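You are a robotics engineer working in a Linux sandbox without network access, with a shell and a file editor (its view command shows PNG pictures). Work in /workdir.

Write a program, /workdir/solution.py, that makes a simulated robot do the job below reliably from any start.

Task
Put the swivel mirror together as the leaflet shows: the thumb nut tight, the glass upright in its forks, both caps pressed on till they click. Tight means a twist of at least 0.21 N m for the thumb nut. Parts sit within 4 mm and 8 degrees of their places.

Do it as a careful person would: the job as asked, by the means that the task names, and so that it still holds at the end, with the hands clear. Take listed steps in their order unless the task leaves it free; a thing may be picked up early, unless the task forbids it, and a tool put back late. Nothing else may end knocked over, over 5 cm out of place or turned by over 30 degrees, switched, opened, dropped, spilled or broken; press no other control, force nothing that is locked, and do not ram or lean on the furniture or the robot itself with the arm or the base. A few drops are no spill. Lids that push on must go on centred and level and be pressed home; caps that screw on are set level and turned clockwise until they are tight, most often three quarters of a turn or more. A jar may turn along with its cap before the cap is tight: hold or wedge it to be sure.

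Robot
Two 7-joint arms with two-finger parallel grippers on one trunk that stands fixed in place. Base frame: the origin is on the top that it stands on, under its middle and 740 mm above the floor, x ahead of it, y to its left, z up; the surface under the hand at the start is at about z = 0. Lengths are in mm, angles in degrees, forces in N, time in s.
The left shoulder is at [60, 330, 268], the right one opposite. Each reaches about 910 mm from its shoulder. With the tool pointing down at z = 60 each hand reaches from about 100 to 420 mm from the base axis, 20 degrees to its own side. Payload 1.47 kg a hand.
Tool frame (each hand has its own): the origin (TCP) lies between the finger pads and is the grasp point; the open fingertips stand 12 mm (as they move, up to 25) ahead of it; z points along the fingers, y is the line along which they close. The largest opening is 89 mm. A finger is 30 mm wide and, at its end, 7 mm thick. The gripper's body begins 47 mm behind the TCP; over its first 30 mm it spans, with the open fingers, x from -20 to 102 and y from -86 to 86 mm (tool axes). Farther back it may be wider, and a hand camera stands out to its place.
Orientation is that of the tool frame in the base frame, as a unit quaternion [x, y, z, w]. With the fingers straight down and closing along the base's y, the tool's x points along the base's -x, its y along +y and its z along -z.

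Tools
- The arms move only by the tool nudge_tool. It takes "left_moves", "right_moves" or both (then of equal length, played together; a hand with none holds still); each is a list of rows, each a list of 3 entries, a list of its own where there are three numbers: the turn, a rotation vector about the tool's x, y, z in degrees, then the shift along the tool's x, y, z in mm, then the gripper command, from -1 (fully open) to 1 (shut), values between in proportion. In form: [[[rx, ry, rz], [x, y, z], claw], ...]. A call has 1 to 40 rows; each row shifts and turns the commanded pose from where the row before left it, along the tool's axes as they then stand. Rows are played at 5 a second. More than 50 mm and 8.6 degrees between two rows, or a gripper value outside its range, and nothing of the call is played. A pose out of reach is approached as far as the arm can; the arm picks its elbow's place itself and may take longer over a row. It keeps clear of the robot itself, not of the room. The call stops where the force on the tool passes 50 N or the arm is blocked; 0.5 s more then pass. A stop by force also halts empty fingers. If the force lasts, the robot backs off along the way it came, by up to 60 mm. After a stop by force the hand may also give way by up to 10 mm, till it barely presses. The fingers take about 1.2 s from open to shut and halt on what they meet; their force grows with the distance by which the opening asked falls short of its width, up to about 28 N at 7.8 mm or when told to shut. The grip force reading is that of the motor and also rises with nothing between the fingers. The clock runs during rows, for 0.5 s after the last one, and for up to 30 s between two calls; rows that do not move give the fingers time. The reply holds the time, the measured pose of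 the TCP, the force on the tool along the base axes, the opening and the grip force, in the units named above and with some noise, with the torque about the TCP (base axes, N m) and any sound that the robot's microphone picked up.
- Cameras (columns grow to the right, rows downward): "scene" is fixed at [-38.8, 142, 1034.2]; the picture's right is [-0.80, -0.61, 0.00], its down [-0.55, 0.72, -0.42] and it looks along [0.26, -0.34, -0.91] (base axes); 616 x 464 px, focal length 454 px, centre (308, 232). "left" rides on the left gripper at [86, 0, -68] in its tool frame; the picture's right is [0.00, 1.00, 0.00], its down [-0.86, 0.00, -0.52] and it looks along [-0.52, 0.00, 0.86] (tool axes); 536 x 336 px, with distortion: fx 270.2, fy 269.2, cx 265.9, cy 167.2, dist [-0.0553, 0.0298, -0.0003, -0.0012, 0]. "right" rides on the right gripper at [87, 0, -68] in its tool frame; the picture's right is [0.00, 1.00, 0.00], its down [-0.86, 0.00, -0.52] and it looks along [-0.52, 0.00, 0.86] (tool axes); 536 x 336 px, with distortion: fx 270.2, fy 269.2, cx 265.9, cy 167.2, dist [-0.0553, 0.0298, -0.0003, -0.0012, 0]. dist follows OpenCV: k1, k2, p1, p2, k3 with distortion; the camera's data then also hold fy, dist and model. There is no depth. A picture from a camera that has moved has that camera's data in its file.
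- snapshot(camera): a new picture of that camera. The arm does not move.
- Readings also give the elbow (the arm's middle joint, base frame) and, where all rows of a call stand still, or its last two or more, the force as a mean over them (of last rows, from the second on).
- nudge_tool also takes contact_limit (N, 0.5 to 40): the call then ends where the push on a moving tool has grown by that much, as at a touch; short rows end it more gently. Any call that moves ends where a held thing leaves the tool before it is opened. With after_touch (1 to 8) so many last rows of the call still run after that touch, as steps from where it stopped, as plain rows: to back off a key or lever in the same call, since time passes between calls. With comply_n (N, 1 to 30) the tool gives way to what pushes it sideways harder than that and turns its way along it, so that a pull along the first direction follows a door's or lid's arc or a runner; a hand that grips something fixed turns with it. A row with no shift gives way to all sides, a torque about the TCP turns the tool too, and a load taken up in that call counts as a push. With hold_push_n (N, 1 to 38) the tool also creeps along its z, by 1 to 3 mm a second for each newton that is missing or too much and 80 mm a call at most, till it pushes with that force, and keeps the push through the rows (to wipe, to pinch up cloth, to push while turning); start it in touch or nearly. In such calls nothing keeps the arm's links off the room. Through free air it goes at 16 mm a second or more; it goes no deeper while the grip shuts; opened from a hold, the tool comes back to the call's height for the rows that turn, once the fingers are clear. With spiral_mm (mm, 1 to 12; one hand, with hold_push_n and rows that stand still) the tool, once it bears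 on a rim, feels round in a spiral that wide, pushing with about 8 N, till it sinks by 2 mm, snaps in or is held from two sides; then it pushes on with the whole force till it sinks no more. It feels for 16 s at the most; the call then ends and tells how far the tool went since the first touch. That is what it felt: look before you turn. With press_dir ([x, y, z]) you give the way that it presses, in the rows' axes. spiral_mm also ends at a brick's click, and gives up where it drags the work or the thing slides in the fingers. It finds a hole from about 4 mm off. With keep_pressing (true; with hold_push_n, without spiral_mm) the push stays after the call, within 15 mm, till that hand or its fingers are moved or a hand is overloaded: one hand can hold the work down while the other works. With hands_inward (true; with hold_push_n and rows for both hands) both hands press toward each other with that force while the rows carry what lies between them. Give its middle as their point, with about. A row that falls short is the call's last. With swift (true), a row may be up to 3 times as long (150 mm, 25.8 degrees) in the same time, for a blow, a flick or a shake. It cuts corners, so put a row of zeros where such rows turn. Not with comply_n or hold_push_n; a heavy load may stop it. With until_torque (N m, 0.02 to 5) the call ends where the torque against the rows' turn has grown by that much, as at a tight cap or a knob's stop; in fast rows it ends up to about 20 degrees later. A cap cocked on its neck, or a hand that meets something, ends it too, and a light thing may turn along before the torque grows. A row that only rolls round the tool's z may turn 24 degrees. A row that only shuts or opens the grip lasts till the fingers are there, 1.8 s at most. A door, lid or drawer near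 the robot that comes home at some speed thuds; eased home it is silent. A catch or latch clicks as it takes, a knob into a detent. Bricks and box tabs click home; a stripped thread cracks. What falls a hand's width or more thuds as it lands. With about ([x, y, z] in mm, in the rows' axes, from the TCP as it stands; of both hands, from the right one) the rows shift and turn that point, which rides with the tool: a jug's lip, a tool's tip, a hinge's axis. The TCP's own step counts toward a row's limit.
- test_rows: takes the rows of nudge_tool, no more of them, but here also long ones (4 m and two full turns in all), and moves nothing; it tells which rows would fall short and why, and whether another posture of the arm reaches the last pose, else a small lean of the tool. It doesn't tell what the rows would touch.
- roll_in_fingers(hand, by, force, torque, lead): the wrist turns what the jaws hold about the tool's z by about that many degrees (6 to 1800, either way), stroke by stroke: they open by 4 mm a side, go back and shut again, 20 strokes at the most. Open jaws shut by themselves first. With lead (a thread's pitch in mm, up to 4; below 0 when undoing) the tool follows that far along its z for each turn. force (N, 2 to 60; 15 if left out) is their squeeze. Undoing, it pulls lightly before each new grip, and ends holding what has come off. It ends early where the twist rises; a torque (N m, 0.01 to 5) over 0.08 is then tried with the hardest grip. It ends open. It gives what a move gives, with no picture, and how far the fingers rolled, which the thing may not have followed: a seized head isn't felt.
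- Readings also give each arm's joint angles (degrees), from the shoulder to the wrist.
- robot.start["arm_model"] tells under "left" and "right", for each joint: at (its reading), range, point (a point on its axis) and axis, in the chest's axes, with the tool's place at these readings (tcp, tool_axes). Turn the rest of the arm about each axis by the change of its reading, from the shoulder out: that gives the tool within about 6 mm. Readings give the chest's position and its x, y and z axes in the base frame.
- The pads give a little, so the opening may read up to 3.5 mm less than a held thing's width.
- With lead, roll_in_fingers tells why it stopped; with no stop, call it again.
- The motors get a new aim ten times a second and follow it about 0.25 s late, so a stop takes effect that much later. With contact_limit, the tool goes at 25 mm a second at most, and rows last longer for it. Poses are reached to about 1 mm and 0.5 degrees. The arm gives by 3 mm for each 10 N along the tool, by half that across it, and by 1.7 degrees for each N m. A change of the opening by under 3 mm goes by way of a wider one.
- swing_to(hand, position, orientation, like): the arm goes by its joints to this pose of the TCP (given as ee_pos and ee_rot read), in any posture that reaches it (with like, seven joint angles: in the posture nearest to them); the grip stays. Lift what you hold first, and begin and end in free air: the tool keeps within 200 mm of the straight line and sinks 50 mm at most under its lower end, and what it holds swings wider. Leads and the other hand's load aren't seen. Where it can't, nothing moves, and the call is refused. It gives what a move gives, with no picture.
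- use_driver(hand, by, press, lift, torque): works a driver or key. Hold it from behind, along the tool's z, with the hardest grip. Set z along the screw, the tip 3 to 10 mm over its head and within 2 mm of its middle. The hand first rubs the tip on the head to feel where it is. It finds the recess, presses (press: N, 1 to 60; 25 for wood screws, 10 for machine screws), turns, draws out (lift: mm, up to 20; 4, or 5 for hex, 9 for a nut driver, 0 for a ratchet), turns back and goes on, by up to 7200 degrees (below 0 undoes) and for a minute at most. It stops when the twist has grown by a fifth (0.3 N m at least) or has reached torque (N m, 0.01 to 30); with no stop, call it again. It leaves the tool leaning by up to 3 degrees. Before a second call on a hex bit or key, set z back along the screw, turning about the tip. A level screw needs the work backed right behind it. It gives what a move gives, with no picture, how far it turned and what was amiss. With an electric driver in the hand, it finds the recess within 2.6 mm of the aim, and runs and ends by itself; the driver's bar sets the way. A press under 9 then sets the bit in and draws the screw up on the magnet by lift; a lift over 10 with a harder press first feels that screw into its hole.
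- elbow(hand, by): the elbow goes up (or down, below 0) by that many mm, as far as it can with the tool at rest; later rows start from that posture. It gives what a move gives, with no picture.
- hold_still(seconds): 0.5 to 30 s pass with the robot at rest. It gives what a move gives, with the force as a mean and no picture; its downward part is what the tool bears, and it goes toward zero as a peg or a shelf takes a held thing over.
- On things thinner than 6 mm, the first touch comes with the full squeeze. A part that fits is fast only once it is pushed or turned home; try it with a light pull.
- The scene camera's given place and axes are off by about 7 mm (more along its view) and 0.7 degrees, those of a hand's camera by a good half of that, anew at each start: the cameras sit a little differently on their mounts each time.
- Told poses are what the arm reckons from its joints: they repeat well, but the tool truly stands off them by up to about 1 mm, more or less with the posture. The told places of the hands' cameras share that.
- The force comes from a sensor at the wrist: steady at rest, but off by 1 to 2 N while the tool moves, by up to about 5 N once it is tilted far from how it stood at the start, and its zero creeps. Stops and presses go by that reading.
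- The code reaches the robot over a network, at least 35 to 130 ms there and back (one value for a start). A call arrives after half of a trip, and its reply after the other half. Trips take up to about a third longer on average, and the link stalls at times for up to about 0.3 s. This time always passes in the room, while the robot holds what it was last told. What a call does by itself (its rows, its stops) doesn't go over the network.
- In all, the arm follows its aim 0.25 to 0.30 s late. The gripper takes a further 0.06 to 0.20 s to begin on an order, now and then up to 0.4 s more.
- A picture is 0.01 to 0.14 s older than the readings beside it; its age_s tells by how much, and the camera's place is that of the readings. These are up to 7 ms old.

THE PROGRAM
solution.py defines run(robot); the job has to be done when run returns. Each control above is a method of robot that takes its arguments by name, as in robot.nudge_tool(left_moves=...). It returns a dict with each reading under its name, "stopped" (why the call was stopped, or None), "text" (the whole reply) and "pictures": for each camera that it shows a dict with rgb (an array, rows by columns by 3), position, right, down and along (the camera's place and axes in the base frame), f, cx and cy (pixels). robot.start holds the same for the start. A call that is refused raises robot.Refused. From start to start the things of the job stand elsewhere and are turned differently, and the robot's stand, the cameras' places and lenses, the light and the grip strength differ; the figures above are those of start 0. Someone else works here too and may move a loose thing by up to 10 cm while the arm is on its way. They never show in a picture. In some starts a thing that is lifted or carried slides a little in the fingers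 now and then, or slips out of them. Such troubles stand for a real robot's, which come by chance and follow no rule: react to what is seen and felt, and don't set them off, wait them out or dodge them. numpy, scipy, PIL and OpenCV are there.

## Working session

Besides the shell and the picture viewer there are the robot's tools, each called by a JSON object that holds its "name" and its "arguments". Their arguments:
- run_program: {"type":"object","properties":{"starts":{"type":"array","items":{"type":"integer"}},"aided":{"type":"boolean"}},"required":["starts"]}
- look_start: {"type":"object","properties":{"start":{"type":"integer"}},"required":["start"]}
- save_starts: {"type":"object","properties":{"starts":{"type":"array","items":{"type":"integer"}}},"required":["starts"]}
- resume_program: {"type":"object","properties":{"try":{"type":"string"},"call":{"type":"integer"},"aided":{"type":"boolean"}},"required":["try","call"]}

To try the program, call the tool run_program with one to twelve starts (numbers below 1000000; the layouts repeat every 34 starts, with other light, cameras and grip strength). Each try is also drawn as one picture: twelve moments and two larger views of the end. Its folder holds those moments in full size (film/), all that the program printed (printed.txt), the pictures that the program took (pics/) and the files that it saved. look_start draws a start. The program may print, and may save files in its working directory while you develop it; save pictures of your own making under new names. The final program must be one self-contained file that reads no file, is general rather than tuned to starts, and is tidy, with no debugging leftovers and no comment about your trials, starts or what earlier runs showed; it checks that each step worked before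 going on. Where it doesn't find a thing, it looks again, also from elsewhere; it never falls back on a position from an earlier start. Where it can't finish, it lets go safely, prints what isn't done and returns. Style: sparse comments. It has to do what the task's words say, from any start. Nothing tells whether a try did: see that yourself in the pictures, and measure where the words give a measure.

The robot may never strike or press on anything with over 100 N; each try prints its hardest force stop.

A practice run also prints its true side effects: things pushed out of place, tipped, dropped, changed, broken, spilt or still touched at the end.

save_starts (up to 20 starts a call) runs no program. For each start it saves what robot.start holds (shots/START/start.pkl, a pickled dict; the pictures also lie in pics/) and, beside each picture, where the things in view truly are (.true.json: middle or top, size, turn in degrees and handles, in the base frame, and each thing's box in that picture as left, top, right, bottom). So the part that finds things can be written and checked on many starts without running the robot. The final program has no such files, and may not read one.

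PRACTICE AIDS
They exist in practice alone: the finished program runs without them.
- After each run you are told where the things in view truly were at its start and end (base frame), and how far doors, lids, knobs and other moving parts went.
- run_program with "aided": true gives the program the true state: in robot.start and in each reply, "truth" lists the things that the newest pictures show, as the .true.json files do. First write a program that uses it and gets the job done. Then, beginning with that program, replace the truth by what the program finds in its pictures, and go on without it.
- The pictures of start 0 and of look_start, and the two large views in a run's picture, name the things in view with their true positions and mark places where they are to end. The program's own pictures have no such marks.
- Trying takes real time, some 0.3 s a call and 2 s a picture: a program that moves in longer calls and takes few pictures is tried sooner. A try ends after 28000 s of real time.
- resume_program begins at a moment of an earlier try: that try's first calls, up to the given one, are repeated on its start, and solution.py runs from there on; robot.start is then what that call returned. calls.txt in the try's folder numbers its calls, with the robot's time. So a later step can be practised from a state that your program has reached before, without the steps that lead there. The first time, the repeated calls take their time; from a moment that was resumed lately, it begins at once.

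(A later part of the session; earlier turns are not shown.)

```bash
cd /workdir && sed -n 560,1080p solution.py
```

```text
                return stops[path]
        return None

    def swing(self, goal):
        """Goes straight in the joints, in pieces that bulge little from a straight line."""
        start = self.posture
        if np.abs(goal - start).max() < 0.3:
            return
        first, middle, last = self.chain.forward(np.linspace(start, goal, 3))[0]
        bulge = middle[:3, 3] - (first[:3, 3] + last[:3, 3]) / 2
        if norm(bulge) > 90 or bulge[2] < -25:
            self.swing((start + goal) / 2)
            self.swing(goal)
            return
        try:
            reply = self.rig.call("swing_to", hand=self.name, position=last[:3, 3].tolist(), like=goal.tolist(),
                                  orientation=Rotation.from_matrix(last[:3, :3]).as_quat().tolist())
        except NoWay:
            reply = self.trace(self.chain.forward(sweep([start, goal], 0.4))[0])
        self.aimed = self.pose
        if reply["stopped"]:
            raise Trouble(f"the {self.name} arm was held up on its way: {reply['stopped']}")
        if not self.is_at(last, 12):
            raise NoWay(f"the {self.name} arm fell short")
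        self.aimed = last

    def make_way(self, route, solids):
        """Moves aside if the other arm needs the room for its route."""
        centres, radii = self.other.balls(sweep(route, 6), self.other.tool_balls())
        rests = self.stations[self.chain.forward(self.stations)[0][:, 2, 3] > 300]
        rests = np.vstack([self.posture, rests[self.room(rests, self.tool_balls(), solids) > 15]])
        own, own_radii = self.balls(rests, self.tool_balls())
        gaps = np.min([ball_gap(own[:, 1:], own_radii[1:], at, radii) for at in centres], 0)
        merits = (np.minimum(gaps, 50) * 3 + np.minimum(gaps, 110) + 30 * (np.arange(len(rests)) == 0)
                  - np.abs(rests - self.posture)[:, :4].max(1) / 5 - np.abs(rests[:, 0] + 15) / 4)
        for index in np.argsort(-merits)[:5]:
            aside = self.route(rests[index], solids) if index else []
            if aside is not None:
                self.follow(aside)
                return

    def follow(self, route):
        for posture in route[1:]:
            self.swing(posture)
            if norm(np.subtract(*self.chain.link_balls([self.posture, posture])[1])).max() > 120:
                raise NoWay(f"the {self.name} arm took another posture")

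    def claim_route(self, goal, onward, solids):
        routes = (self.route(goal, solids + more, False) for more in ([self.other.chain.shoulder_sweep()], []))
        route = next((route for route in routes if route is not None), goal)
        self.other.make_way(np.vstack([route, onward]), solids)
        return self.route(goal, solids)

    def travel(self, goal, solids, sink=0.0):
        """Goes to the posture, with room to sink that far from it."""
        below = self.chain.solve(raised(self.chain.forward(goal)[0], -sink), goal)[0]
        self.shunned.append(goal)
        route = self.claim_route(goal, below, solids)
        if route is None:
            # The arms may be in each other's way.
            self.make_way(self.other.stations[np.abs(self.other.stations[:, 0] - 30) < 5], solids)
            route = self.claim_route(goal, below, solids)
        if route is None:
            raise NoWay(f"the {self.name} arm has no clear way")
        self.follow(route)
        self.shunned.pop()


class Rig:
    """The robot's controls, with the newest readings."""

    def __init__(self, robot):
        self.robot, self.state = robot, robot.start
        self.arms = [Arm(self, name) for name in HANDS]
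        self.clicks = 0

    def call(self, control, **arguments):
        try:
            self.state = getattr(self.robot, control)(**arguments)
        except self.robot.Refused as refusal:
            raise NoWay(f"{control} was refused: {refusal}") from None
        self.clicks += bool(re.search(r"heard:.*(snap|click)", self.state["text"]))
        for arm in self.arms:
            part = arm.load
            if part is not None and arm.opening < min(part.kind.width, part.kind.height) * 0.6:
                arm.load, arm.way_out = None, arm.way_out or (arm.pose[2, 3], part.kind.width)
                part.lose(arm.pose[:3, 3])
                raise Trouble(f"the {part.name} slipped out of the {arm.name} hand")
        return self.state

    def settle(self, seconds=0.5):
        return self.call("hold_still", seconds=seconds)

    @property
    def body(self):
        return MAST + [solid for arm in self.arms for solid in arm.chain.column()]


# ---------------------------------------------------------------- the things on the table

TABLE, PALE, PINK, WOOD, GOLD, DARK = range(6)
ROD_TOP, POST_SPAN, POST_LENGTH, THREAD_PITCH = 124.0, 74.0, 115.0, 1.25
TILTS = (0, 15, 30, 42, 55, -15, -32)


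@dataclass(eq=False)
class Kind:
    """Shapes are given standing upright on z = 0, long side along x."""
    name: str
    colour: int
    solids: list
    marks: tuple = ()           # holes and flat faces whose outlines show
    is_round: bool = True
    stands: bool = True         # by itself
    width: float = 0.0          # between the fingers
    low: float = 0.0            # height of the fingertips on it
    yaws: tuple = tuple(range(0, 360, 15))
    tilts: tuple = TILTS        # of the hand that fits it
    balls: tuple = ()           # its bulk when carried
    falls: tuple = ()           # angles about x at which it can come to lie

    @cached_property
    def corners(self):
        return np.vstack([solid.corners for solid in self.solids])

    @property
    def height(self):
        return self.corners[:, 2].max()

    def grounded(self, pose):
        return raised(pose, -carry(pose, self.corners)[:, 2].min())


def hoop(radius, count):
    return [(radius * math.cos(a), radius * math.sin(a)) for a in np.arange(count) * 2 * math.pi / count]


def prong(side, z0, z1):
    arc = [(8 * math.sin(a), side * 8 * math.cos(a), z) for a in np.linspace(-1.12, 1.12, 13) for z in (z0, z1)]
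    return Solid(frame((0, side * 5.5, (z0 + z1) / 2)), (5.5, 2, (z1 - z0) / 2), False, np.array(arc))


def underside(radius, height):
    return lathe((radius, -height)).at(spin(X * 180))


class Tray(Solid):
    """The dish, with the groove between its hub and its rim."""

    def groove(self, points):
        p = carry(inv(self.pose), points)
        return np.minimum(18 - np.abs(norm(p[..., :2]) - 31), p[..., 2] + 3.5)

    def distance(self, points):
        return np.maximum(super().distance(points), self.groove(points))

    def hides(self, points, eye):
        return super().hides(points, eye) & (self.groove(points) < 0)


FOOT = Kind("foot", PALE, [lathe((61.3, 7.6), (12, 18)), drum(4, 18, ROD_TOP)])
DISH = Kind("dish", PINK, [lathe((49.8, 0), (54.1, 15), shape=Tray)], (lathe((4.3, 18)),), width=24, low=6.5,
            tilts=(42, 55), balls=[(x, y, 12, 11) for x, y in [(0, 0), *hoop(22, 6), *hoop(44, 16)]])
SLEEVE = Kind("sleeve", PALE, [drum(11, 0, 60)], (lathe((4.3, 60)), underside(4.3, 0)), width=22, low=30,
              balls=[(0, 0, z, 12) for z in (12, 30, 50)], falls=(90,))
BAR = Kind("cross bar", PINK, [box(175.6, 22, 0, 16)],
           (lathe((4.4, 16)), *(box(6.5, 12.5, 16, 16, x) for x in (-POST_SPAN, POST_SPAN))), is_round=False,
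           width=22, low=3, yaws=(0, 180), balls=[(x, 0, 11, 11) for x in range(-80, 81, 16)], falls=(90, -90))
NUT = Kind("thumb nut", GOLD, [drum(14.7, 4, 15), replace(drum(9, 0, 4), outlined=False)],
           (lathe((4.1, 15)), lathe((14.7, 15)), underside(4.1, 0), underside(9, 4), underside(14.7, 4)),
           width=28.5, low=2.5, tilts=(0,), balls=[(0, 0, 15, 15)], falls=(90, 180))
POST = Kind("post", PALE, [drum(8, 15, 94), box(6, 12, 0, 15), *(prong(s, 94, POST_LENGTH) for s in (-1, 1))],
            tuple(prong(s, POST_LENGTH, POST_LENGTH) for s in (-1, 1)), is_round=False, width=16, low=66,
            stands=False, balls=[(0, 0, z, 9) for z in range(9, 110, 11)])
GLASS = Kind("glass", PINK,
             [lathe((57.4, -7), (60, -4.2), (60, 4.2), (57.4, 7)).at(frame(Z * 60, turn(X * 90))),
              *(drum(3, 65, 83).at(frame(Z * 60, turn(Y * side))) for side in (-90, 90))],
             is_round=False, stands=False, width=14, low=84, yaws=(0, 180),
             balls=[(x, 0, 60 + z, 9) for x, z in hoop(52, 24) + hoop(26, 8)]
             + [(x, 0, 60, 5) for x in (-79, -68, 68, 79)])
CAP = Kind("cap", GOLD, [lathe((11, 0), (11, 14), (10.3, 16.7), (8.4, 19.2), (5.5, 20.9), (1.9, 21.9))],
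           (underside(8.3, 0),), width=23, low=3, tilts=(0, 15, -15), balls=[(0, 0, 12, 12)], falls=(90, 117, 180))
POST_HOLDER = Kind("post holder", WOOD, [box(120, 50, 0, 18)], is_round=False)
GLASS_HOLDER = Kind("glass holder", WOOD, [box(108, 44, 0, 30)], is_round=False)
LEAFLET = Kind("leaflet", PALE, [box(422, 6, 0, 303).at(frame((0, -95, 2), turn(X * -30))), box(400, 193, 0, 4)],
               is_round=False)


class Thing:
    """Its pose is None while unknown; it goes along with the thing that it is on."""

    def __init__(self, kind, on=None, local=None):
        self.kind, self.name, self.on, self.local = kind, kind.name, on, local
        self.lost = on is None
        self.level = 0.0        # height at which it was found
        self.leeway = 0.0       # grows each time it seemed to have moved but had not

    @property
    def pose(self):
        if self.on is None or self.local is None:
            return self.local
        return None if self.on.pose is None else self.on.pose @ self.local

    @pose.setter
    def pose(self, pose):
        self.local = pose if self.on is None else inv(self.on.pose) @ pose

    @property
    def root(self):
        return self if self.on is None else self.on.root

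    def lose(self, near):
        self.on, self.local, self.lost = None, frame(near * (1, 1, 0)), True
        self.level = self.leeway = 0.0

    def rests_on(self, base):
        return self.on is not None and (self.on is base or self.on.rests_on(base))

    @property
    def solids(self):
        pose = self.pose
        return [] if pose is None else [solid.at(pose) for solid in self.kind.solids]

    @property
    def shapes(self):
        marks = [mark.at(self.pose) for mark in self.kind.marks]
        return [solid for solid in self.solids if solid.outlined] + [mark for mark in marks if mark.pose[2, 2] > -0.5]


# ---------------------------------------------------------------- pictures

def log_colour(rgb):
    red, green, blue = np.log(cv2.GaussianBlur(rgb.astype(np.float32), (0, 0), 0.6) + 12).transpose(2, 0, 1)
    return np.dstack([red - green, blue - green, green])


def told_pose(picture):
    axes = np.array([picture[key] for key in ("right", "down", "along")], float).T
    return frame(picture["position"], Rotation.from_matrix(axes).as_matrix())


def finger_solids(opening):
    tip, pad = tip_reach(opening), opening / 2
    return [solid for side in (-1, 1) for solid in (box(33, 12, tip - 40, tip + 2, y=side * (pad + 4.3)),
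                                                    box(33, 20, tip - 60, tip - 20, y=side * (pad + 9)),
                                                    box(33, 50, -90, tip - 42, y=side * (pad + 24)))]


class Camera:
    def __init__(self, picture, tool):
        self.focal = np.array([picture["f"], picture.get("fy", picture["f"])], float)
        self.centre = np.array([picture["cx"], picture["cy"]], float)
        self.dist = np.array(picture.get("dist", np.zeros(5)), float)
        self.size = np.array(picture["rgb"].shape[1::-1])
        self.told = self.mount = inv(tool) @ told_pose(picture)
        self.table = None

    def learn_table(self, pictures):
        """The table top is the bluest large surface; colours are judged against it."""
        colours = np.vstack([log_colour(rgb)[::4, ::4].reshape(-1, 3) for rgb in pictures])
        colours = colours[colours[:, 2] > np.median(colours[:, 2]) - 0.35]
        blueness = colours[:, 1] - colours[:, 0]
        self.table = np.median(colours[blueness > np.percentile(blueness, 60)], 0)


class View:
    """What a hand's camera shows, or would show, from one pose of the tool."""

    def __init__(self, camera, tool, opening, rgb=None, load=()):
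        self.camera, self.tool, self.opening, self.rgb = camera, tool, opening, rgb
        self.in_hand = [solid.at(tool) for solid in (*finger_solids(opening), *load)]

    @property
    def pose(self):
        return self.tool @ self.camera.mount

    @cached_property
    def classes(self):
        red, blue, light = (log_colour(self.rgb) - self.camera.table).transpose(2, 0, 1)
        depth, hue = np.hypot(red, blue), np.degrees(np.arctan2(-blue, red))
        return np.select([(depth > 0.22) & (np.abs(hue) < 28), (depth > 0.27) & (hue > 57) & (hue < 100),
                          (depth > 0.3) & (hue > 28) & (hue < 100), (light < -0.6) & (depth > 0.06), depth < 0.085],
                         [PINK, GOLD, WOOD, DARK, TABLE], PALE).astype(np.uint8)

    @cached_property
    def tones(self):
        mix = np.array([[0.2, 0.3, 0.1], [1, -1, 0], [0, -1, 1]], np.float32)
        return cv2.GaussianBlur(self.rgb.astype(np.float32), (0, 0), 0.6) @ mix.T

    def local(self, points):
        pose = self.pose
        return (points - pose[:3, 3]) @ pose[:3, :3]

    def project(self, points):
        local = self.local(points)
        x, y = np.moveaxis(local[..., :2] / np.maximum(local[..., 2:], 5), -1, 0)
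        k1, k2, p1, p2, k3 = self.camera.dist
        r = np.minimum(x * x + y * y, 2.0)
        scale = 1 + r * (k1 + r * (k2 + r * k3)) + 2 * (p1 * y + p2 * x)
        return np.stack([x * scale + p2 * r, y * scale + p1 * r], -1) * self.camera.focal + self.camera.centre

    def at_height(self, pixels, height):
        flat = (np.array(pixels, float).reshape(-1, 1, 2) - self.camera.centre) / self.camera.focal
        flat = cv2.undistortPoints(flat, np.eye(3), self.camera.dist)[:, 0]
        rays, eye = np.c_[flat, np.ones(len(flat))] @ self.pose[:3, :3].T, self.pose[:3, 3]
        return eye + rays * ((height - eye[2]) / np.minimum(rays[:, 2:], -0.05))

    def sees(self, points, solids=()):
        """Which points are in the picture and not behind the fingers or the solids."""
        pixels = self.project(points)
        seen = (pixels > 3).all(1) & (pixels < self.camera.size - 4).all(1) & (self.local(points)[:, 2] > 20)
        for solid in (*self.in_hand, *solids):
            if seen.any():
                seen[seen] = ~solid.hides(points[seen], self.pose[:3, 3])
        return seen

    def classes_at(self, points):
        seen, found = self.sees(points), np.full(len(points), -1)
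        columns, rows = np.rint(self.project(points[seen])).astype(int).T
        found[seen] = self.classes[rows, columns]
        return found

    def without(self, colour, solids):
        """A copy for finding that colour, blind to it on the solids and with the pink parts as background."""
        view, pixels = copy(self), np.argwhere(self.classes == colour)
        view.classes = np.where((self.classes == PINK) & (colour != PINK), TABLE, self.classes)
        if len(pixels):
            rows, columns = pixels[~self.sees(self.at_height(pixels[:, ::-1], 0), solids)].T
            view.classes[rows, columns] = DARK
        return view

    def blobs(self, colour):
        mask = cv2.morphologyEx((self.classes == colour).astype(np.uint8), cv2.MORPH_OPEN, np.ones((3, 3)))
        count, labels, stats, _ = cv2.connectedComponentsWithStats(mask)
        for label, (left, top, width, height, _) in enumerate(stats[1:], 1):
            yield np.argwhere(labels[top:top + height, left:left + width] == label)[:, ::-1] + (left, top)

    def overlap(self, solid, colour):
        """How well the colour fills the solid's outline, how much table is round it, and the weight of this."""
        hull = cv2.convexHull(self.project(solid.corners).astype(np.float32))[:, 0]
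        area = cv2.contourArea(hull)
        rim = int(np.clip(math.sqrt(area) * 0.35, 4, 25))
        bounds = np.clip([hull.min(0) - rim, hull.max(0) + rim + 2], 0, self.camera.size)
        (left, top), (right, bottom) = bounds.astype(int)
        if area < 4 or right <= left or bottom <= top:
            return 0.0, 0.0, 0.0
        classes = self.classes[top:bottom, left:right]
        fine = np.zeros((3 * (bottom - top), 3 * (right - left)), np.uint8)
        cv2.fillConvexPoly(fine, np.rint((hull - (left, top)) * 3 + 1).astype(np.int32), 1)
        inside = np.ascontiguousarray(fine[1::3, 1::3])
        within = np.bincount(classes[inside > 0], minlength=6)
        around = np.bincount(classes[cv2.dilate(inside, np.ones((2 * rim + 1,) * 2, np.uint8)) > inside], minlength=6)
        known = 0.7 * (within[colour] + within[TABLE]) + 0.3 * (within.sum() - within[DARK])
        return (within[colour] / max(known + around[colour], 1), around[TABLE] / max(around.sum() - around[DARK], 1),
                known / math.sqrt(area))

    def outline(self, shape, solids):
        """Visible points on the shape's outline, with their outward directions in the picture."""
        local = self.local(shape.corners)
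        if local[:, 2].min() < 5:
            return np.zeros((0, 3)), np.zeros((0, 2))
        flat = local[:, :2] / local[:, 2:] * self.camera.focal
        order = cv2.convexHull(flat.astype(np.float32), returnPoints=False)[:, 0]
        order = np.r_[order, order[0]]
        run = np.r_[0, np.cumsum(norm(np.diff(flat[order], axis=0)))]
        stops = np.arange(1, run[-1] - 0.1, 3.0)
        points, nexts = (np.stack([np.interp(at, run, axis) for axis in shape.corners[order].T], 1)
                         for at in (stops, stops + 0.1))
        seen = self.sees(points, [solid for solid in solids if not np.allclose(solid.pose, shape.pose)])
        along = unit(self.project(nexts[seen]) - self.project(points[seen]))
        return points[seen], along[:, ::-1] * (1, -1)

    def finger_outline(self):
        """The same for the wide open fingers."""
        tip, pad = 10.8, 44.45
        lines = [((15, pad + 2.5, tip), (15, pad + 5.5, tip), Z),
                 ((10, pad - 0.55, tip - 1), (-10, pad - 0.55, tip - 1), -Y),
                 ((-15, pad + 0.2, tip - 6), (-15, pad + 0.2, tip - 30), -Y),
                 ((15, pad + 7.6, tip - 2), (15, pad + 7.6, tip - 14), Y)]
        points, normals = [], []
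        for (first, last, out), side in product(lines, ((1, 1, 1), (1, -1, 1))):
            line = np.linspace(first, last, 8)
            pixels, beside = (self.project(carry(self.tool, p * side)) for p in (line, line + out))
            normal = unit(pixels[-1] - pixels[0])[::-1] * (1, -1)
            points.append(carry(self.tool, line * side))
            normals += [normal * np.sign(normal @ (beside[0] - pixels[0]))] * 8
        return np.vstack(points), np.array(normals)

    def finger_shift(self, brightest):
        """Roughly how far the camera sits from where it is thought to, going by the dark fingers."""
        points, normals = self.finger_outline()
        across = np.arange(-13, 13.1, 0.65)
        shifts = np.array(list(product(across, across, np.arange(-21, 21.1, 1.5))))
        pixels = self.project(points - (shifts @ self.pose[:3, :3].T)[:, None])
        outside, inside = (np.clip(np.rint(pixels + normals * by), 0, self.camera.size - 1).astype(int).T
                           for by in (2, -2))
        light = np.log(brightest.max(2) + 12.0)
        contrast = np.clip(light[outside[1], outside[0]] - light[inside[1], inside[0]], 0, 0.7)
        return shifts[contrast.sum(0).argmax()]

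    def edges(self, points, normals, reach):
        """How far along its normal the best edge near each point lies, and whether there is one."""
        steps = np.arange(-reach - 1, reach + 1.01, 0.5)
        samples = (self.project(points)[:, None] + steps[:, None] * normals[:, None]).astype(np.float32)
        profile = cv2.remap(self.tones, samples[..., 0], samples[..., 1], cv2.INTER_CUBIC,
                            borderMode=cv2.BORDER_REPLICATE)
        slope = norm(profile[:, 2:] - profile[:, :-2])
        before, here, after = slope[:, :-2], slope[:, 1:-1], slope[:, 2:]
        merit = np.where((here >= before) & (here > after), here / (1 + (steps[2:-2] / reach) ** 2), 0)
        best = np.arange(len(points)), merit.argmax(1)
        between = (after[best] - before[best]) / np.maximum(2 * here[best] - before[best] - after[best], 1e-6) / 4
        return steps[2:-2][best[1]] + np.clip(between, -0.25, 0.25), merit[best] > 2.5

    def leverage(self, points, normals, pivot):
        """Pixels that the points move along their normals for each mm and degree about the pivot."""
        pixels = self.project(points)
        shifts = np.stack([((self.project(points + 0.1 * axis) - pixels) * normals).sum(1) * 10
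                           for axis in pivot[:3, :3].T], 1)
        return np.hstack([shifts, np.radians(np.cross(carry(inv(pivot), points), shifts))])


def twist(values):
    return frame(values[:3], turn(values[3:]))


def robust_step(rows, offsets, weights, values, spreads, scale):
    """Least squares step that discounts outliers and keeps the values within about their spreads."""
    step = np.zeros(len(values))
    for _ in range(6):
        weighted = rows.T * weights / (1 + ((offsets - rows @ step) / scale) ** 2)
        step = np.linalg.solve(weighted @ rows + np.diag(spreads ** -2), weighted @ offsets - values / spreads ** 2)
    return step


# ---------------------------------------------------------------- finding and measuring

def best_of(pairs):
    return max(pairs, key=lambda pair: pair[0])[1]


def score(kind, pose, views):
    """How well the pictures agree that such a thing stands there on the bare table, 0 to 1."""
    body = kind.solids[0].at(pose)
    fill, bare, weight = np.array([view.overlap(body, kind.colour) for view in views]).T
    total = weight.sum() + 2
    return fill @ weight / total * min(1.0, bare @ weight / total / 0.35)


def rim_share(pose, views):
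    """How much of the upper rim of a glass at that pose looks pink."""
    rim = carry(pose, [(x, 0, 60 + z) for x, z in hoop(58, 48) if z > 0])
    classes = np.concatenate([view.classes_at(rim) for view in views])
    return (classes == PINK).sum() / ((classes >= 0).sum() + 1)


def climb(kind, pose, views):
    """The best scoring pose nearby."""
    best, size = score(kind, pose, views), max(kind.solids[0].half)
    moves = [(X, 0), (-X, 0), (Y, 0), (-Y, 0)]
    if not kind.is_round or lean(pose[:3, 2]) > 45:
        moves += [(0 * X, 80 / size), (0 * X, -80 / size)]
    step = size / 4
    while step > 0.6 + size / 120:
        middle = frame(kind.solids[0].at(pose).pose[:3, 3])
        trials = [middle @ frame(way * step, turn(Z * yaw * step)) @ inv(middle) @ pose for way, yaw in moves]
        scores = [score(kind, trial, views) for trial in trials]
        if max(scores) > best:
            best, pose = max(scores), trials[np.argmax(scores)]
        else:
            step /= 2
    return best, pose


def guesses(kind, rest, views):
    """Poses that would explain patches of the kind's colour."""
    body = kind.solids[0].at(rest)
    for view in views:
        for blob in view.blobs(kind.colour):
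            spots = view.at_height(blob[::len(blob) // 300 + 1], body.pose[2, 3])
            along = np.linalg.eigh(np.cov(spots[:, :2].T))[1][:, 1]
            pose = frame(spots.mean(0), turn(Z * heading(along))) @ frame(-body.pose[:3, 3]) @ rest
            pixels = view.project(kind.solids[0].at(pose).corners).astype(np.float32)
            if 0.2 * len(blob) < cv2.contourArea(cv2.convexHull(pixels)) * 0.4 < 1.8 * len(blob):
                yield pose


def foot_guesses(views):
    """The foot mirrors whatever is round it, so it is found by its rim: each edge votes for a middle."""
    (radius, _, height), borders = FOOT.corners[0], np.arange(-1100, 1101, 4.0)
    votes = 0
    for view in views:
        grey = cv2.GaussianBlur(view.rgb[..., 1], (0, 0), 1)
        edges = cv2.Canny(grey, 12, 24) > 0
        if edges.any():
            pixels = np.argwhere(edges)[:, ::-1]
            slopes = np.stack([cv2.Sobel(grey, cv2.CV_32F, *order, ksize=7)[edges] for order in ((0, 1), (1, 0))], 1)
            points, nexts = (view.at_height(at, height) for at in (pixels, pixels + unit(slopes) * (1, -1)))
            across = np.cross(unit(nexts - points), Z) * radius
            votes += np.histogram2d(*np.vstack([points + across, points - across]).T[:2], borders)[0]
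    votes = cv2.GaussianBlur(votes, (0, 0), 1) - cv2.GaussianBlur(votes, (0, 0), 3)
    for _ in range(7):
        column, row = cv2.minMaxLoc(votes)[3]
        cv2.circle(votes, (column, row), 8, 0, -1)
        yield frame((borders[row] + 2, borders[column] + 2, 0))


def leaflet_guesses(views):
    """The leaflet is where there are small pink patches on paper."""
    spots = []
    for view in views:
        paper = cv2.blur((view.classes == PALE).astype(np.float32), (41, 41))
        middles = [blob.mean(0).astype(int) for blob in view.blobs(PINK)]
        spots += [view.at_height(at, 130)[0] for at in middles if paper[at[1], at[0]] > 0.7]
    for (x, y), yaw in product([(0, 0), *hoop(70, 4)] if spots else [], range(0, 360, 30)):
        yield frame(np.median(spots, 0) + (x, y, -130), turn(Z * yaw))


def matches(kind, poses, views, count):
    """The best few distinct places among the guessed poses, as (score, pose)."""
    chosen = []
    for first, pose in sorted(((score(kind, pose, views), pose) for pose in poses), key=lambda m: -m[0]):
```

```bash
cd /workdir && sed -n 1080,1600p solution.py
```

```text
    for first, pose in sorted(((score(kind, pose, views), pose) for pose in poses), key=lambda m: -m[0]):
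        if first > 0.2 and len(chosen) < count and all(norm(pose[:3, 3] - p[:3, 3]) > 20 for _, p in chosen):
            chosen.append(climb(kind, pose, views))
    return chosen


FLAT = (5, 5, 0.7, 0, 0, 5)


def align(groups, views, solids, spread=FLAT, pivot=None, reach=6.0, calibrate=False):
    """Moves the first thing of each group till the group's outlines lie on the pictures' edges.

    The spread tells how far it may be off, in mm and degrees about the pivot.
    Returns the share of the outlines that then has an edge.
    """
    cameras = list(dict.fromkeys(view.camera for view in views)) if calibrate else []
    poses, mounts = [group[0].pose for group in groups], [camera.mount for camera in cameras]
    pivots = [frame(pose[:3, 3]) if pivot is None else pivot for pose in poses]
    spreads = np.r_[[*spread] * len(groups) + [4, 4, 4, 0.6, 0.6, 0.6] * len(cameras), 0.3] + 1e-4
    for index, (group, pose) in enumerate(zip(groups, poses)):
        if all(thing.kind.is_round for thing in group) and lean(pose[:3, 2]) < 45:
            spreads[6 * index + 5] = 1e-4
    values = np.zeros(len(spreads))
    for span in (reach, reach * 0.7, max(reach * 0.4, 2), 1.5, 1.5):
        rows, offsets, weights = [], [], []
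        for view in views:
            outlines = [(index, view.outline(shape, solids + [s for thing in group for s in thing.solids]))
                        for index, group in enumerate(groups) for member in group for shape in member.shapes]
            for index, (points, normals) in outlines + [(None, view.finger_outline()) for _ in cameras[:1]]:
                if not len(points):
                    continue
                block = np.zeros((len(points), len(groups) + len(cameras), 6))
                if index is not None:
                    block[:, index] = view.leverage(points, normals, pivots[index] @ frame(values[6 * index:][:3]))
                if calibrate:
                    block[:, len(groups) + cameras.index(view.camera)] = -view.leverage(points, normals, view.pose)
                # The last unknown is by how much blur makes outlines look wider.
                rows.append(np.c_[block.reshape(len(points), -1), np.full(len(points), index is not None)])
                offset, found = view.edges(points, normals, span)
                offsets.append(offset)
                weights.append(found)
        if sum(map(len, rows)) < 12:
            return 0.0
        rows, offsets, weights = np.vstack(rows), np.concatenate(offsets), np.concatenate(weights)
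        step = robust_step(rows, offsets, weights, values, spreads, span / 3)
        values += step
        changes = [twist(v) for v in values[:-1].reshape(-1, 6)]
        for group, pose, about, change in zip(groups, poses, pivots, changes):
            group[0].pose = about @ change @ inv(about) @ pose
        for camera, mount, change in zip(cameras, mounts, changes[len(groups):]):
            camera.mount = mount @ change
    return float(np.mean(weights & (np.abs(offsets - rows @ step) < 1)))


def sightings(kind, height, views, solids):
    """Where such a thing seems to stand upright at that height, as (certainty, pose)."""
    def edge_share(pose):
        return align([[Thing(kind, local=pose)]], views, solids, reach=4)

    def workable(poses):
        return [p for p in poses if norm(p[:3, 3]) < 1100 and clearance(p[None, :3, 3] + Z * 5, 0, solids) > 0]

    if kind is FOOT:
        return [(edge_share(pose) - 0.15, pose) for pose in workable(foot_guesses(views))]
    if kind is LEAFLET:
        return matches(kind, workable(leaflet_guesses(views)), views, 3)
    found = matches(kind, workable(guesses(kind, frame(Z * height), views)), views, 4 if kind is CAP else 3)
    return [(0.6 * value + 0.4 * edge_share(pose), pose) for value, pose in found]


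def floor_under(point, solids):
    """Height of what lies below the point."""
    line = np.linspace(point * (1, 1, 0), point, 200)
    return line[clearance(line[:, None], 0, solids) < 0, 2].max(initial=0)


def fallen_sightings(kind, views, solids):
    """The same for a part that may lie any way up, and lean or lie on other things."""
    def middle_of(pose):
        return kind.solids[0].at(pose).pose[:3, 3]

    def judge(start, spread):
        part = Thing(kind, local=climb(kind, start, views)[1])
        for reach in (10, 4) if kind.colour == PINK else (3, 3):
            share = align([[part]], views, solids, spread, frame(middle_of(part.pose)), reach)
        corners = carry(part.pose, kind.corners)
        leans = norm(part.pose[2, :3] - start[2, :3]) > 0.09
        gap = corners[:, 2].min()
        if leans:
            gap = min(gap, max(clearance(np.vstack(np.linspace(corners, corners.mean(0), 12)), 3, solids), 0))
        else:
            gap -= floor_under(middle_of(part.pose), solids)
        doubt = 0.04 * (spread is not FLAT) + 0.05 * leans + max(abs(gap) - 1.5, 0) / 15
        return 0.3 * score(kind, part.pose, views) + 0.7 * share - doubt, part.pose

    rests = [kind.grounded(spin(X * angle)) for angle in (0, *kind.falls)]
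    poses = [pose for rest in rests for height in range(0, 210, 11)
             for pose in guesses(kind, raised(spin(Z * 90 * kind.is_round) @ rest, height), views)]
    for (_, guess), rest in product(matches(kind, poses, views, 2), rests):
        middle = middle_of(guess)
        for yaw in range(0, 360, 60 if kind.colour == GOLD and abs(rest[2, 2]) < 0.9 else 360):
            pose = frame(middle, turn(Z * (heading(guess[:3, 0]) + yaw))) @ frame(-middle_of(rest)) @ rest
            yield judge(raised(kind.grounded(pose), floor_under(middle, solids)), FLAT)
            yield judge(pose, (5, 5, 5, 7, 7, 7))


class Table:
    """What stands where."""

    def __init__(self, robot_body):
        self.robot_body = robot_body
        self.foot, self.dish, self.sleeve, self.bar, self.nut, self.leaflet = map(
            Thing, (FOOT, DISH, SLEEVE, BAR, NUT, LEAFLET))
        self.holders = [Thing(POST_HOLDER), Thing(GLASS_HOLDER)]
        self.posts = [Thing(POST, self.holders[0], frame((x, 0, 3))) for x in (-32, 32)]
        self.glass = Thing(GLASS, self.holders[1], frame(Z * 4))
        self.caps = [Thing(CAP), Thing(CAP)]
        self.parts = [self.dish, self.sleeve, self.bar, self.nut, *self.posts, self.glass, *self.caps]
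        self.things = [self.foot, *self.holders, self.leaflet, *self.parts]
        self.wall = []
        self.spots = np.zeros((0, 3))

    def solids(self, *skipped):
        return self.wall + [solid for thing in self.things if thing not in skipped for solid in thing.solids]

    def pile(self, base):
        return [base] + [thing for thing in self.things if thing.rests_on(base)]

    def find(self, things, views):
        """Gives those of the things a new pose that the pictures show; the others are lost."""
        def showing(thing):
            covered = thing is self.foot and self.dish.on is thing
            return (DISH, self.dish.local[2, 3]) if covered else (thing.kind, 0)

        found = []
        for kind, height in dict.fromkeys(map(showing, things)):
            for value, pose in sightings(kind, height, views, self.robot_body):
                if value > 0.45:
                    bonus = rim_share(raised(pose, 4), views) if kind is GLASS_HOLDER else 0.05 * (kind is NUT)
                    found.append((value + bonus, pose, kind, height))
        for thing in things:
            thing.lost = True
        for value, pose, kind, height in sorted(found, key=lambda match: -match[0]):
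            thing = next((t for t in things if t.lost and showing(t) == (kind, height)), None)
            others = self.solids(*(t for t in self.things if t.root.lost))
            if thing and clearance(kind.solids[0].at(pose).pose[None, :3, 3], 0, others) > 3:
                if thing is self.foot and thing.pose is not None:
                    pose = frame(pose[:3, 3], thing.pose[:3, :3])
                thing.pose, thing.lost = raised(pose, -height), False

    def find_again(self, thing, views):
        if thing not in self.parts:
            self.find([thing], views)
            return
        thing.lost = True
        known = [other for other in self.things if not other.root.lost]
        alike = [solid for other in known if other.kind.colour == thing.kind.colour or other is self.leaflet
                 for solid in other.solids]
        views = [view.without(thing.kind.colour, alike + self.wall + self.robot_body) for view in views]
        solids = [solid for other in known for solid in other.solids] + self.robot_body
        found = [match for match in fallen_sightings(thing.kind, views, solids) if match[0] > 0.58]
        if found:
            thing.pose = best_of(found)
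            thing.level, thing.lost = thing.pose[2, 3], False

    @staticmethod
    def best_turn(thing, pivot, axis, points, views):
        """The pose, turned about the pivot's axis, in which the most of a pink thing's points look pink."""
        poses = [pivot @ spin(axis * angle) @ inv(pivot) @ thing.pose for angle in range(-90, 90)]
        classes = np.hstack([view.classes_at(np.vstack([carry(pose, points) for pose in poses])).reshape(180, -1)
                             for view in views])
        votes = 2 * (classes == PINK).sum(1) - (classes >= 0).sum(1)
        return poses[np.argmax(sum(np.roll(votes, by) for by in range(-3, 4)))]

    def find_top(self, views, shoulders):
        """Notes where the table top is bare, and the wall along its edge behind the leaflet."""
        grid = np.stack(np.meshgrid(np.arange(-300, 1000, 10.0), np.arange(-1000, 1000, 10.0), [0.0]), -1)[:, :, 0]
        classes = np.array([view.classes_at(grid.reshape(-1, 3)) for view in views])
        votes, voters = (m.sum(0).reshape(grid.shape[:2]) for m in (classes == TABLE, classes >= 0))
        self.spots = grid[cv2.erode(np.uint8(votes * 2 > voters), np.ones((15, 15)), borderValue=0) > 0]
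        top = grid[cv2.morphologyEx(np.uint8(votes > 0), cv2.MORPH_OPEN, np.ones((9, 9))) > 0]
        if self.leaflet.pose is not None and len(top):
            yaw = heading(self.leaflet.pose[:3, 1])
            yaw += wrap(cv2.minAreaRect(top[:, :2].astype(np.float32))[2] - yaw, 90)
            way = turn(Z * yaw) @ X
            back = (carry(self.leaflet.pose, LEAFLET.corners) @ way).max()
            self.wall = [wall(yaw, max(back + 10, (shoulders @ way).max() + ELBOW_ROOM))]


# ---------------------------------------------------------------- planning

PICK_LIFT, HOVER = 60.0, 30.0
PICK_SPARE, PLACE_SPARE = 20.0, 12.0
TUMBLES = ((55, -33), (-33, 55), (42, -33), (-18, 55), (28, -33), (0, 55), (30, 30), (0, 0))    # the hand's tilts
RIGHTED, HALF_WAY, ONLY_MOVED = 0.0, 10.0, 25.0     # costs of what a tumble achieves


@dataclass(eq=False)
class Seat:
    """Where a part belongs on its base (None: on the table), and how far it slides in to get there."""
    base: Thing
    local: np.ndarray
    depth: float
    loose: bool = False     # the part may topple there

    @property
    def pose(self):
        if self.base is None:
            return self.local
        pose = self.base.pose @ self.local
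        return frame(pose[:3, 3], turn(Z * heading(pose[:3, 0])))

    def lift(self, kind):
        return max(self.depth + HOVER, kind.height - kind.low + 20)


@dataclass(eq=False)
class Reach:
    """One way for an arm to hold a part: the tool in the part's frame, and the posture above it."""
    arm: Arm
    cost: float
    grip: np.ndarray
    posture: np.ndarray
    opening: float


@dataclass(eq=False)
class Plan:
    cost: float = np.inf
    pick: Reach = None
    seat: Seat = None


def cheapest(options):
    return min(options, key=lambda option: option.cost, default=None)


@contextmanager
def supposing(parts):
    """Lets the parts be put elsewhere in thought."""
    before = [(part, part.on, part.local) for part in parts]
    try:
        yield
    finally:
        for part, on, local in before:
            part.on, part.local = on, local


def grip_pose(kind, yaw, tilt):
    axes, slant = aim(yaw, tilt), math.radians(abs(tilt))
    aside = 0 if kind is GLASS else -9 * np.clip(tilt / 30, -1, 1)
    point = Z * (kind.low + 6 * math.cos(slant) + (15 - abs(aside)) * math.sin(slant))
    if kind is GLASS:
        point = Z * 60 - axes[:, 2] * (kind.low - 54)
    return frame(point - axes @ (aside, 0, tip_reach(kind.width) - 6), axes)


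def grip_width(kind, grip):
    return kind.height if abs(grip[2, 1]) > 0.7 else kind.width


def corner_grip(kind, pose, yaw, tilt):
    """A shallow grip on a fallen part, which leaves room to set it down turned."""
    axes, slant = aim(yaw, tilt), math.radians(abs(tilt))
    middle = kind.solids[0].at(pose).pose[:3, 3]
    floor = middle[2] if kind is BAR else carry(pose, kind.corners)[:, 2].min()
    height = max(middle[2] - floor, 8)
    aside = -np.sign(tilt) * max(15 - (height - 2.5 - 4 * math.cos(slant)) / max(math.sin(slant), 0.01), 0)
    grip = inv(pose) @ frame((*middle[:2], floor + height), axes)
    return grip @ frame((-aside, 0, 4 - tip_reach(grip_width(kind, grip))))


def tumbles(kind, pose):
    """Ways to tip a fallen part toward upright, as (cost, grip, its pose when let go over the origin)."""
    flipped = lean(pose[:3, 2]) > 150
    if kind is BAR:
        grips = [corner_grip(kind, pose, heading(pose[:3, 0]) + yaw, tilt) for yaw in (0, 180) for tilt in TILTS]
        ways = [(grip, X * roll) for grip in grips for roll in (-54, 0, 54)]
    else:
        yaws = heading(pose[:3, 2]) + np.arange(0, 360, 30 if flipped else 90)
        grips = [(corner_grip(kind, pose, yaw, first), last - first) for yaw in yaws for first, last in TUMBLES]
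        ways = [(grip, grip[:3, 1] * by) for grip, by in grips]
    for grip, turned in ways:
        lie = frame(axes=pose[:3, :3] @ turn(turned)) @ inv(kind.solids[0].pose)
        askew = lean(lie[:3, 2] if 180 in kind.falls else np.abs(lie[:3, 2]))
        width = grip_width(kind, grip)
        tips = box(30, width + PLACE_SPARE + 14, 0, tip_reach(width)).at(lie @ grip).corners
        lie = raised(lie, -min(carry(lie, kind.corners)[:, 2].min(), tips[:, 2].min() - 1))
        if askew < 0.8 * heading((kind.height, kind.width)):
            yield RIGHTED + askew / 6, grip, lie
        elif flipped and askew < 110:
            yield HALF_WAY + abs(askew - 90) / 3, grip, lie
        elif not turned.any():
            yield ONLY_MOVED, grip, lie


def reaches(arm, pose, grips, lift, opening, solids):
    costs, postures = arm.rate(pose @ np.array(grips), lift, hand_balls(opening), solids)
    return [Reach(arm, *option, opening) for option in zip(costs, grips, postures)]


class Planner:
    def __init__(self, rig, table):
        self.rig, self.table = rig, table
        self.bar_yaw = 0.0

    def seats(self, part):
        table = self.table
        if part.kind is POST:
            seats = [Seat(table.bar, frame((x, 0, 1)), 15) for x in (-POST_SPAN, POST_SPAN)]
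        elif part.kind is CAP:
            seats = [Seat(post, frame(Z * (POST_LENGTH - 9)), 9) for post in table.posts]
        elif part.kind is GLASS:
            seats = [Seat(table.bar, frame(Z * 38), 21)]
        else:
            height = {DISH: 18, SLEEVE: 36, BAR: 96, NUT: 120}[part.kind]
            yaw = self.bar_yaw - heading(table.foot.pose[:3, 0])
            seats = [Seat(table.foot, frame(Z * height, turn(Z * yaw)), ROD_TOP - height)]
        return [seat for seat in seats if not any(
            other.kind is part.kind and other.on is seat.base and norm((other.local - seat.local)[:3, 3]) < 20
            for other in table.parts if other is not part)]

    def spots(self, part, near):
        """Bare places on the table for the part, the nearest first."""
        spots, chosen = self.table.spots, []
        gaps = clearance(spots[:, None] + np.outer((0, 100), Z), 0, self.table.solids(part) + self.rig.body)
        gaps -= max(part.kind.solids[0].half[:2])
        for index in np.argsort(norm(spots - near) - 4 * np.minimum(gaps, 100)):
            if len(chosen) < 12 and gaps[index] > 35 and all(norm(spots[index] - spot) > 90 for spot in chosen):
                chosen.append(spots[index])
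        return [Seat(None, frame(spot), 0) for spot in chosen]

    def picks(self, arm, part, grips):
        """Where there is little room, the fingers open less and take the part nearer to their edge."""
        for spare, aside in ((PICK_SPARE, 0), (PICK_SPARE / 2, 0), (PICK_SPARE / 3, 2.5)):
            opening = grip_width(part.kind, grips[0]) + spare
            moved = [grip @ frame(X * aside * np.clip((part.pose @ grip)[2, 0] * 4, -1, 1)) for grip in grips]
            options = reaches(arm, part.pose, moved, PICK_LIFT, opening, self.table.solids(part))
            if np.isfinite(cheapest(options).cost):
                break
        return options

    def places(self, arm, part, seat, grips):
        solids = self.table.solids(part, *([seat.base] if part.kind is CAP else []))
        opening = grip_width(part.kind, grips[0]) + PLACE_SPARE
        return reaches(arm, seat.pose, grips, seat.lift(part.kind), opening, solids)

    def delivery(self, arm, seat):
        """The best reach to the seat with the part as it now sits in the hand."""
        yaws = (0, -10, 10) if seat.loose else range(0, 360, 15 if arm.load.kind.is_round else 180)
        options = self.places(arm, arm.load, seat, [spin(seat.pose[2, :3] * yaw) @ inv(arm.load_pose) for yaw in yaws])
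        for reach in options if seat.base else ():
            if arm.load.kind is NUT and lean(-arm.load_pose[:3, 2]) > 4:
                reach.cost = np.inf
            if arm.load.kind is CAP:
                # The camera sees the post better from outside than over the glass.
                reach.cost -= (seat.pose @ reach.grip)[:2, 0] @ unit((seat.pose - self.table.foot.pose)[:2, 3])
        return cheapest(options)

    def direct(self, part, seats):
        """The best way to one of the seats with a single grip."""
        kind, best = part.kind, Plan()
        keys = np.array(kind.yaws) % 180 * (not kind.is_round)
        tilts = kind.tilts if any(seat.base for seat in seats) else TILTS
        for tilt, arm in product(tilts, self.rig.arms):
            extra = (abs(tilt) - tilts[0]) / (12 if tilt > 0 else 7)
            if best.cost < extra + 2.5:
                continue
            grips = [grip_pose(kind, yaw, tilt) for yaw in kind.yaws]
            picks = self.picks(arm, part, grips)
            for seat in seats if cheapest(picks).cost + extra + 1 < best.cost else ():
                costs = np.array([place.cost for place in self.places(arm, part, seat, grips)])
                best = cheapest([best] + [Plan(pick.cost + costs[keys == key].min() + extra, pick, seat)
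                                          for pick, key in zip(picks, keys)])
        return best

    def tumble(self, part):
        """A move that tips a fallen part toward upright, or at least lays it where that can be done."""
        kind, arms, best = part.kind, self.rig.arms, Plan()
        spots, yaws = self.spots(part, part.pose[:3, 3]), np.array([spin(Z * yaw) for yaw in range(0, 360, 20)])

        def by_yaw(arm, spot, lie, grip):
            opening = grip_width(kind, grip) + PLACE_SPARE
            return arm.rate(spot.local @ yaws @ lie @ grip, PICK_LIFT, hand_balls(opening), self.table.solids(part))[0]

        options = [(self.picks(arm, part, [grip])[0], extra, lie)
                   for extra, grip, lie in tumbles(kind, part.pose) for arm in arms]
        for pick, extra, lie in sorted(options, key=lambda option: option[0].cost + option[1])[:5]:
            rest = kind.grounded(lie)
            nexts = [way for way in tumbles(kind, rest) if way[0] < extra >= HALF_WAY]
            nexts = sorted(nexts, key=lambda way: way[0])[:2]
            for rank, spot in enumerate(spots):
                costs = pick.cost + extra + rank / 2
                if costs + 2 + len(nexts) < best.cost:
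                    costs += by_yaw(pick.arm, spot, lie, pick.grip)
                    costs += np.min([by_yaw(arm, spot, rest, grip) for _, grip, _ in nexts for arm in arms] or [0], 0)
                    seat = Seat(None, spot.local @ yaws[costs.argmin()] @ lie, 0, True)
                    best = cheapest([best, Plan(costs.min(), pick, seat)])
        return best

    def next_move(self, part):
        """Which part to move, and how, to get on with this one."""
        table = self.table
        foot, nut = table.foot.pose[:3, 3], table.nut
        in_dish = part in (table.bar, nut) and nut.pose is not None and norm(nut.pose[:3, 3] - foot - Z * 30) < 50
        if in_dish:
            # The fingers can't get at the nut with the bar over it.
            part = table.bar if table.bar.on else nut
        if lean(part.pose[:3, 2]) > 45:
            return part, self.tumble(part)
        if in_dish:
            return part, self.direct(part, self.spots(part, foot))
        if part.kind is BAR:
            self.choose_bar_yaw()
        return part, self.plan(part)

    def plan(self, part):
        """A move to the part's seat, or to a spot from where a better grip gets it there."""
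        seats = self.seats(part)
        best = self.direct(part, seats)
        midway = (part.pose + seats[0].pose)[:3, 3] / 2
        for spot in self.spots(part, midway) if best.cost > 16 and part.kind.stands else ():
            first = self.direct(part, [spot])
            if first.cost + 8 < best.cost:
                with supposing([part]):
                    part.on, part.local = None, spot.local
                    first.cost += self.direct(part, seats).cost + 6
                best = cheapest([best, first])
            if best.cost < 16:
                break
        return best

    def can_shift(self, part):
        grips = [grip_pose(part.kind, yaw, tilt) for yaw in part.kind.yaws for tilt in TILTS]
        return part.on is None and part.pose is not None and any(
            cheapest(self.picks(arm, part, grips)).cost < 15 for arm in self.rig.arms)

    def choose_bar_yaw(self):
        """Turns the bar the way that leaves the most room for the parts that follow it."""
        parts = self.table.parts[2:]
        yaws, totals = range(0, 180, 20), []
        for self.bar_yaw in yaws:
            totals.append(0.0)
            with supposing(parts):
                for part in parts:
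                    seats = self.seats(part)
                    plan = Plan() if part.pose is None else self.direct(part, seats)
                    totals[-1] += min(plan.cost, 25 if plan.cost > 25 and self.can_shift(part) else 80)
                    seat = plan.seat or seats[0]
                    part.on, part.local = seat.base, seat.local
        # Tightening the nut may take the bar along a little.
        self.bar_yaw = yaws[np.argmin(totals + 0.5 * np.roll(totals, 1))]


# ---------------------------------------------------------------- looking

SLIDE = (1.5, 0, 4, 0, 1.5, 0)      # how a part may slide between the pads
SIDEWAYS = (1, 0, 0, 0, 0, 0)
ROLL = (0.5, 0.5, 0.5, 0, 0, 4)


class Eyes:
    """Keeps track of the things with the hands' cameras."""

    def __init__(self, rig, table):
        self.rig, self.table = rig, table
        self.cameras = {arm: Camera(rig.robot.start["pictures"][arm.name], arm.pose) for arm in rig.arms}
        self.clues = {}     # for a part, the close picture that didn't agree with it

    def view(self, arm, tool, rgb=None):
        load = [solid.at(arm.load_pose) for solid in arm.load.kind.solids] if arm.load else ()
        return View(self.cameras[arm], tool, arm.opening, rgb, load)

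    def look(self, arm):
        arm.come_to_rest()
        picture = self.rig.robot.snapshot(camera=arm.name)["pictures"][arm.name]
        # The camera's axes are told more finely than the tool's.
        axes = (told_pose(picture) @ inv(self.cameras[arm].told))[:3, :3]
        return self.view(arm, frame(arm.pose[:3, 3], axes), picture["rgb"])

    def survey(self):
        """Looks all round with both hands, finds the things and learns how the cameras sit."""
        table, views = self.table, []
        unknown = [box(3000, 3000, 0, 275), wall(0, 690)]
        for arm in self.rig.arms:
            arm.rise(max(345 - arm.pose[2, 3], 1), 40)
            # There may be a wall on any side where the arm isn't out already.
            walls = [wall(arm.side * 90, abs(arm.chain.shoulder[1]) + ELBOW_ROOM), wall(arm.side * 45, 600)]
            if clearance(*arm.balls(arm.posture, arm.tool_balls()), walls) > -25:
                unknown += walls
        for yaw in (-155, -65, 25, 115):
            for arm in sorted(self.rig.arms, key=lambda a: a.side * a.pose[1, 3]):
                goal = frame((400, arm.side * 245, 370), aim(arm.side * yaw))[None]
                with suppress(NoWay):
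                    arm.travel(arm.chain.solve(goal, arm.chain.elbow_up(goal))[0][0], unknown)
                views.append(self.look(arm))
        self.calibrate(views)
        table.find_top(views, np.array([arm.chain.shoulder for arm in self.rig.arms]))

    def calibrate(self, views):
        table = self.table
        for camera in self.cameras.values():
            own = [view for view in views if view.camera is camera]
            camera.learn_table([view.rgb for view in own])
            camera.mount = camera.mount @ frame(own[0].finger_shift(np.max([view.rgb for view in own], 0)))
        large = [table.dish, table.bar, *table.holders]
        for things, reach in (large, 10), ([t for t in table.things if t.on is None], 4):
            table.find(things, views)
            marks = [thing for thing in things if not thing.lost and thing.kind is not LEAFLET]
            quality = align([[thing] for thing in marks], views, table.solids(*marks) + self.rig.body,
                            (10, 10, 0, 0, 0, 5), reach=reach, calibrate=True)

    def peer(self, arms, goals, points, weights, earlier=()):
        """Takes a picture from that one of the tool poses which shows the most of the points."""
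        solids, options = self.table.solids(), []
        for arm in arms:
            for goal, cost, posture in zip(goals, *arm.rate(goals, 0, arm.tool_balls(), solids)):
                if np.isfinite(cost):
                    view = self.view(arm, goal)
                    cost -= 15 * view.sees(points, solids + self.rig.body) @ weights / weights.sum()
                    cost += sum(max(0, 5 - norm((view.pose - old.pose)[:3, 3]) / 40) for old in earlier)
```

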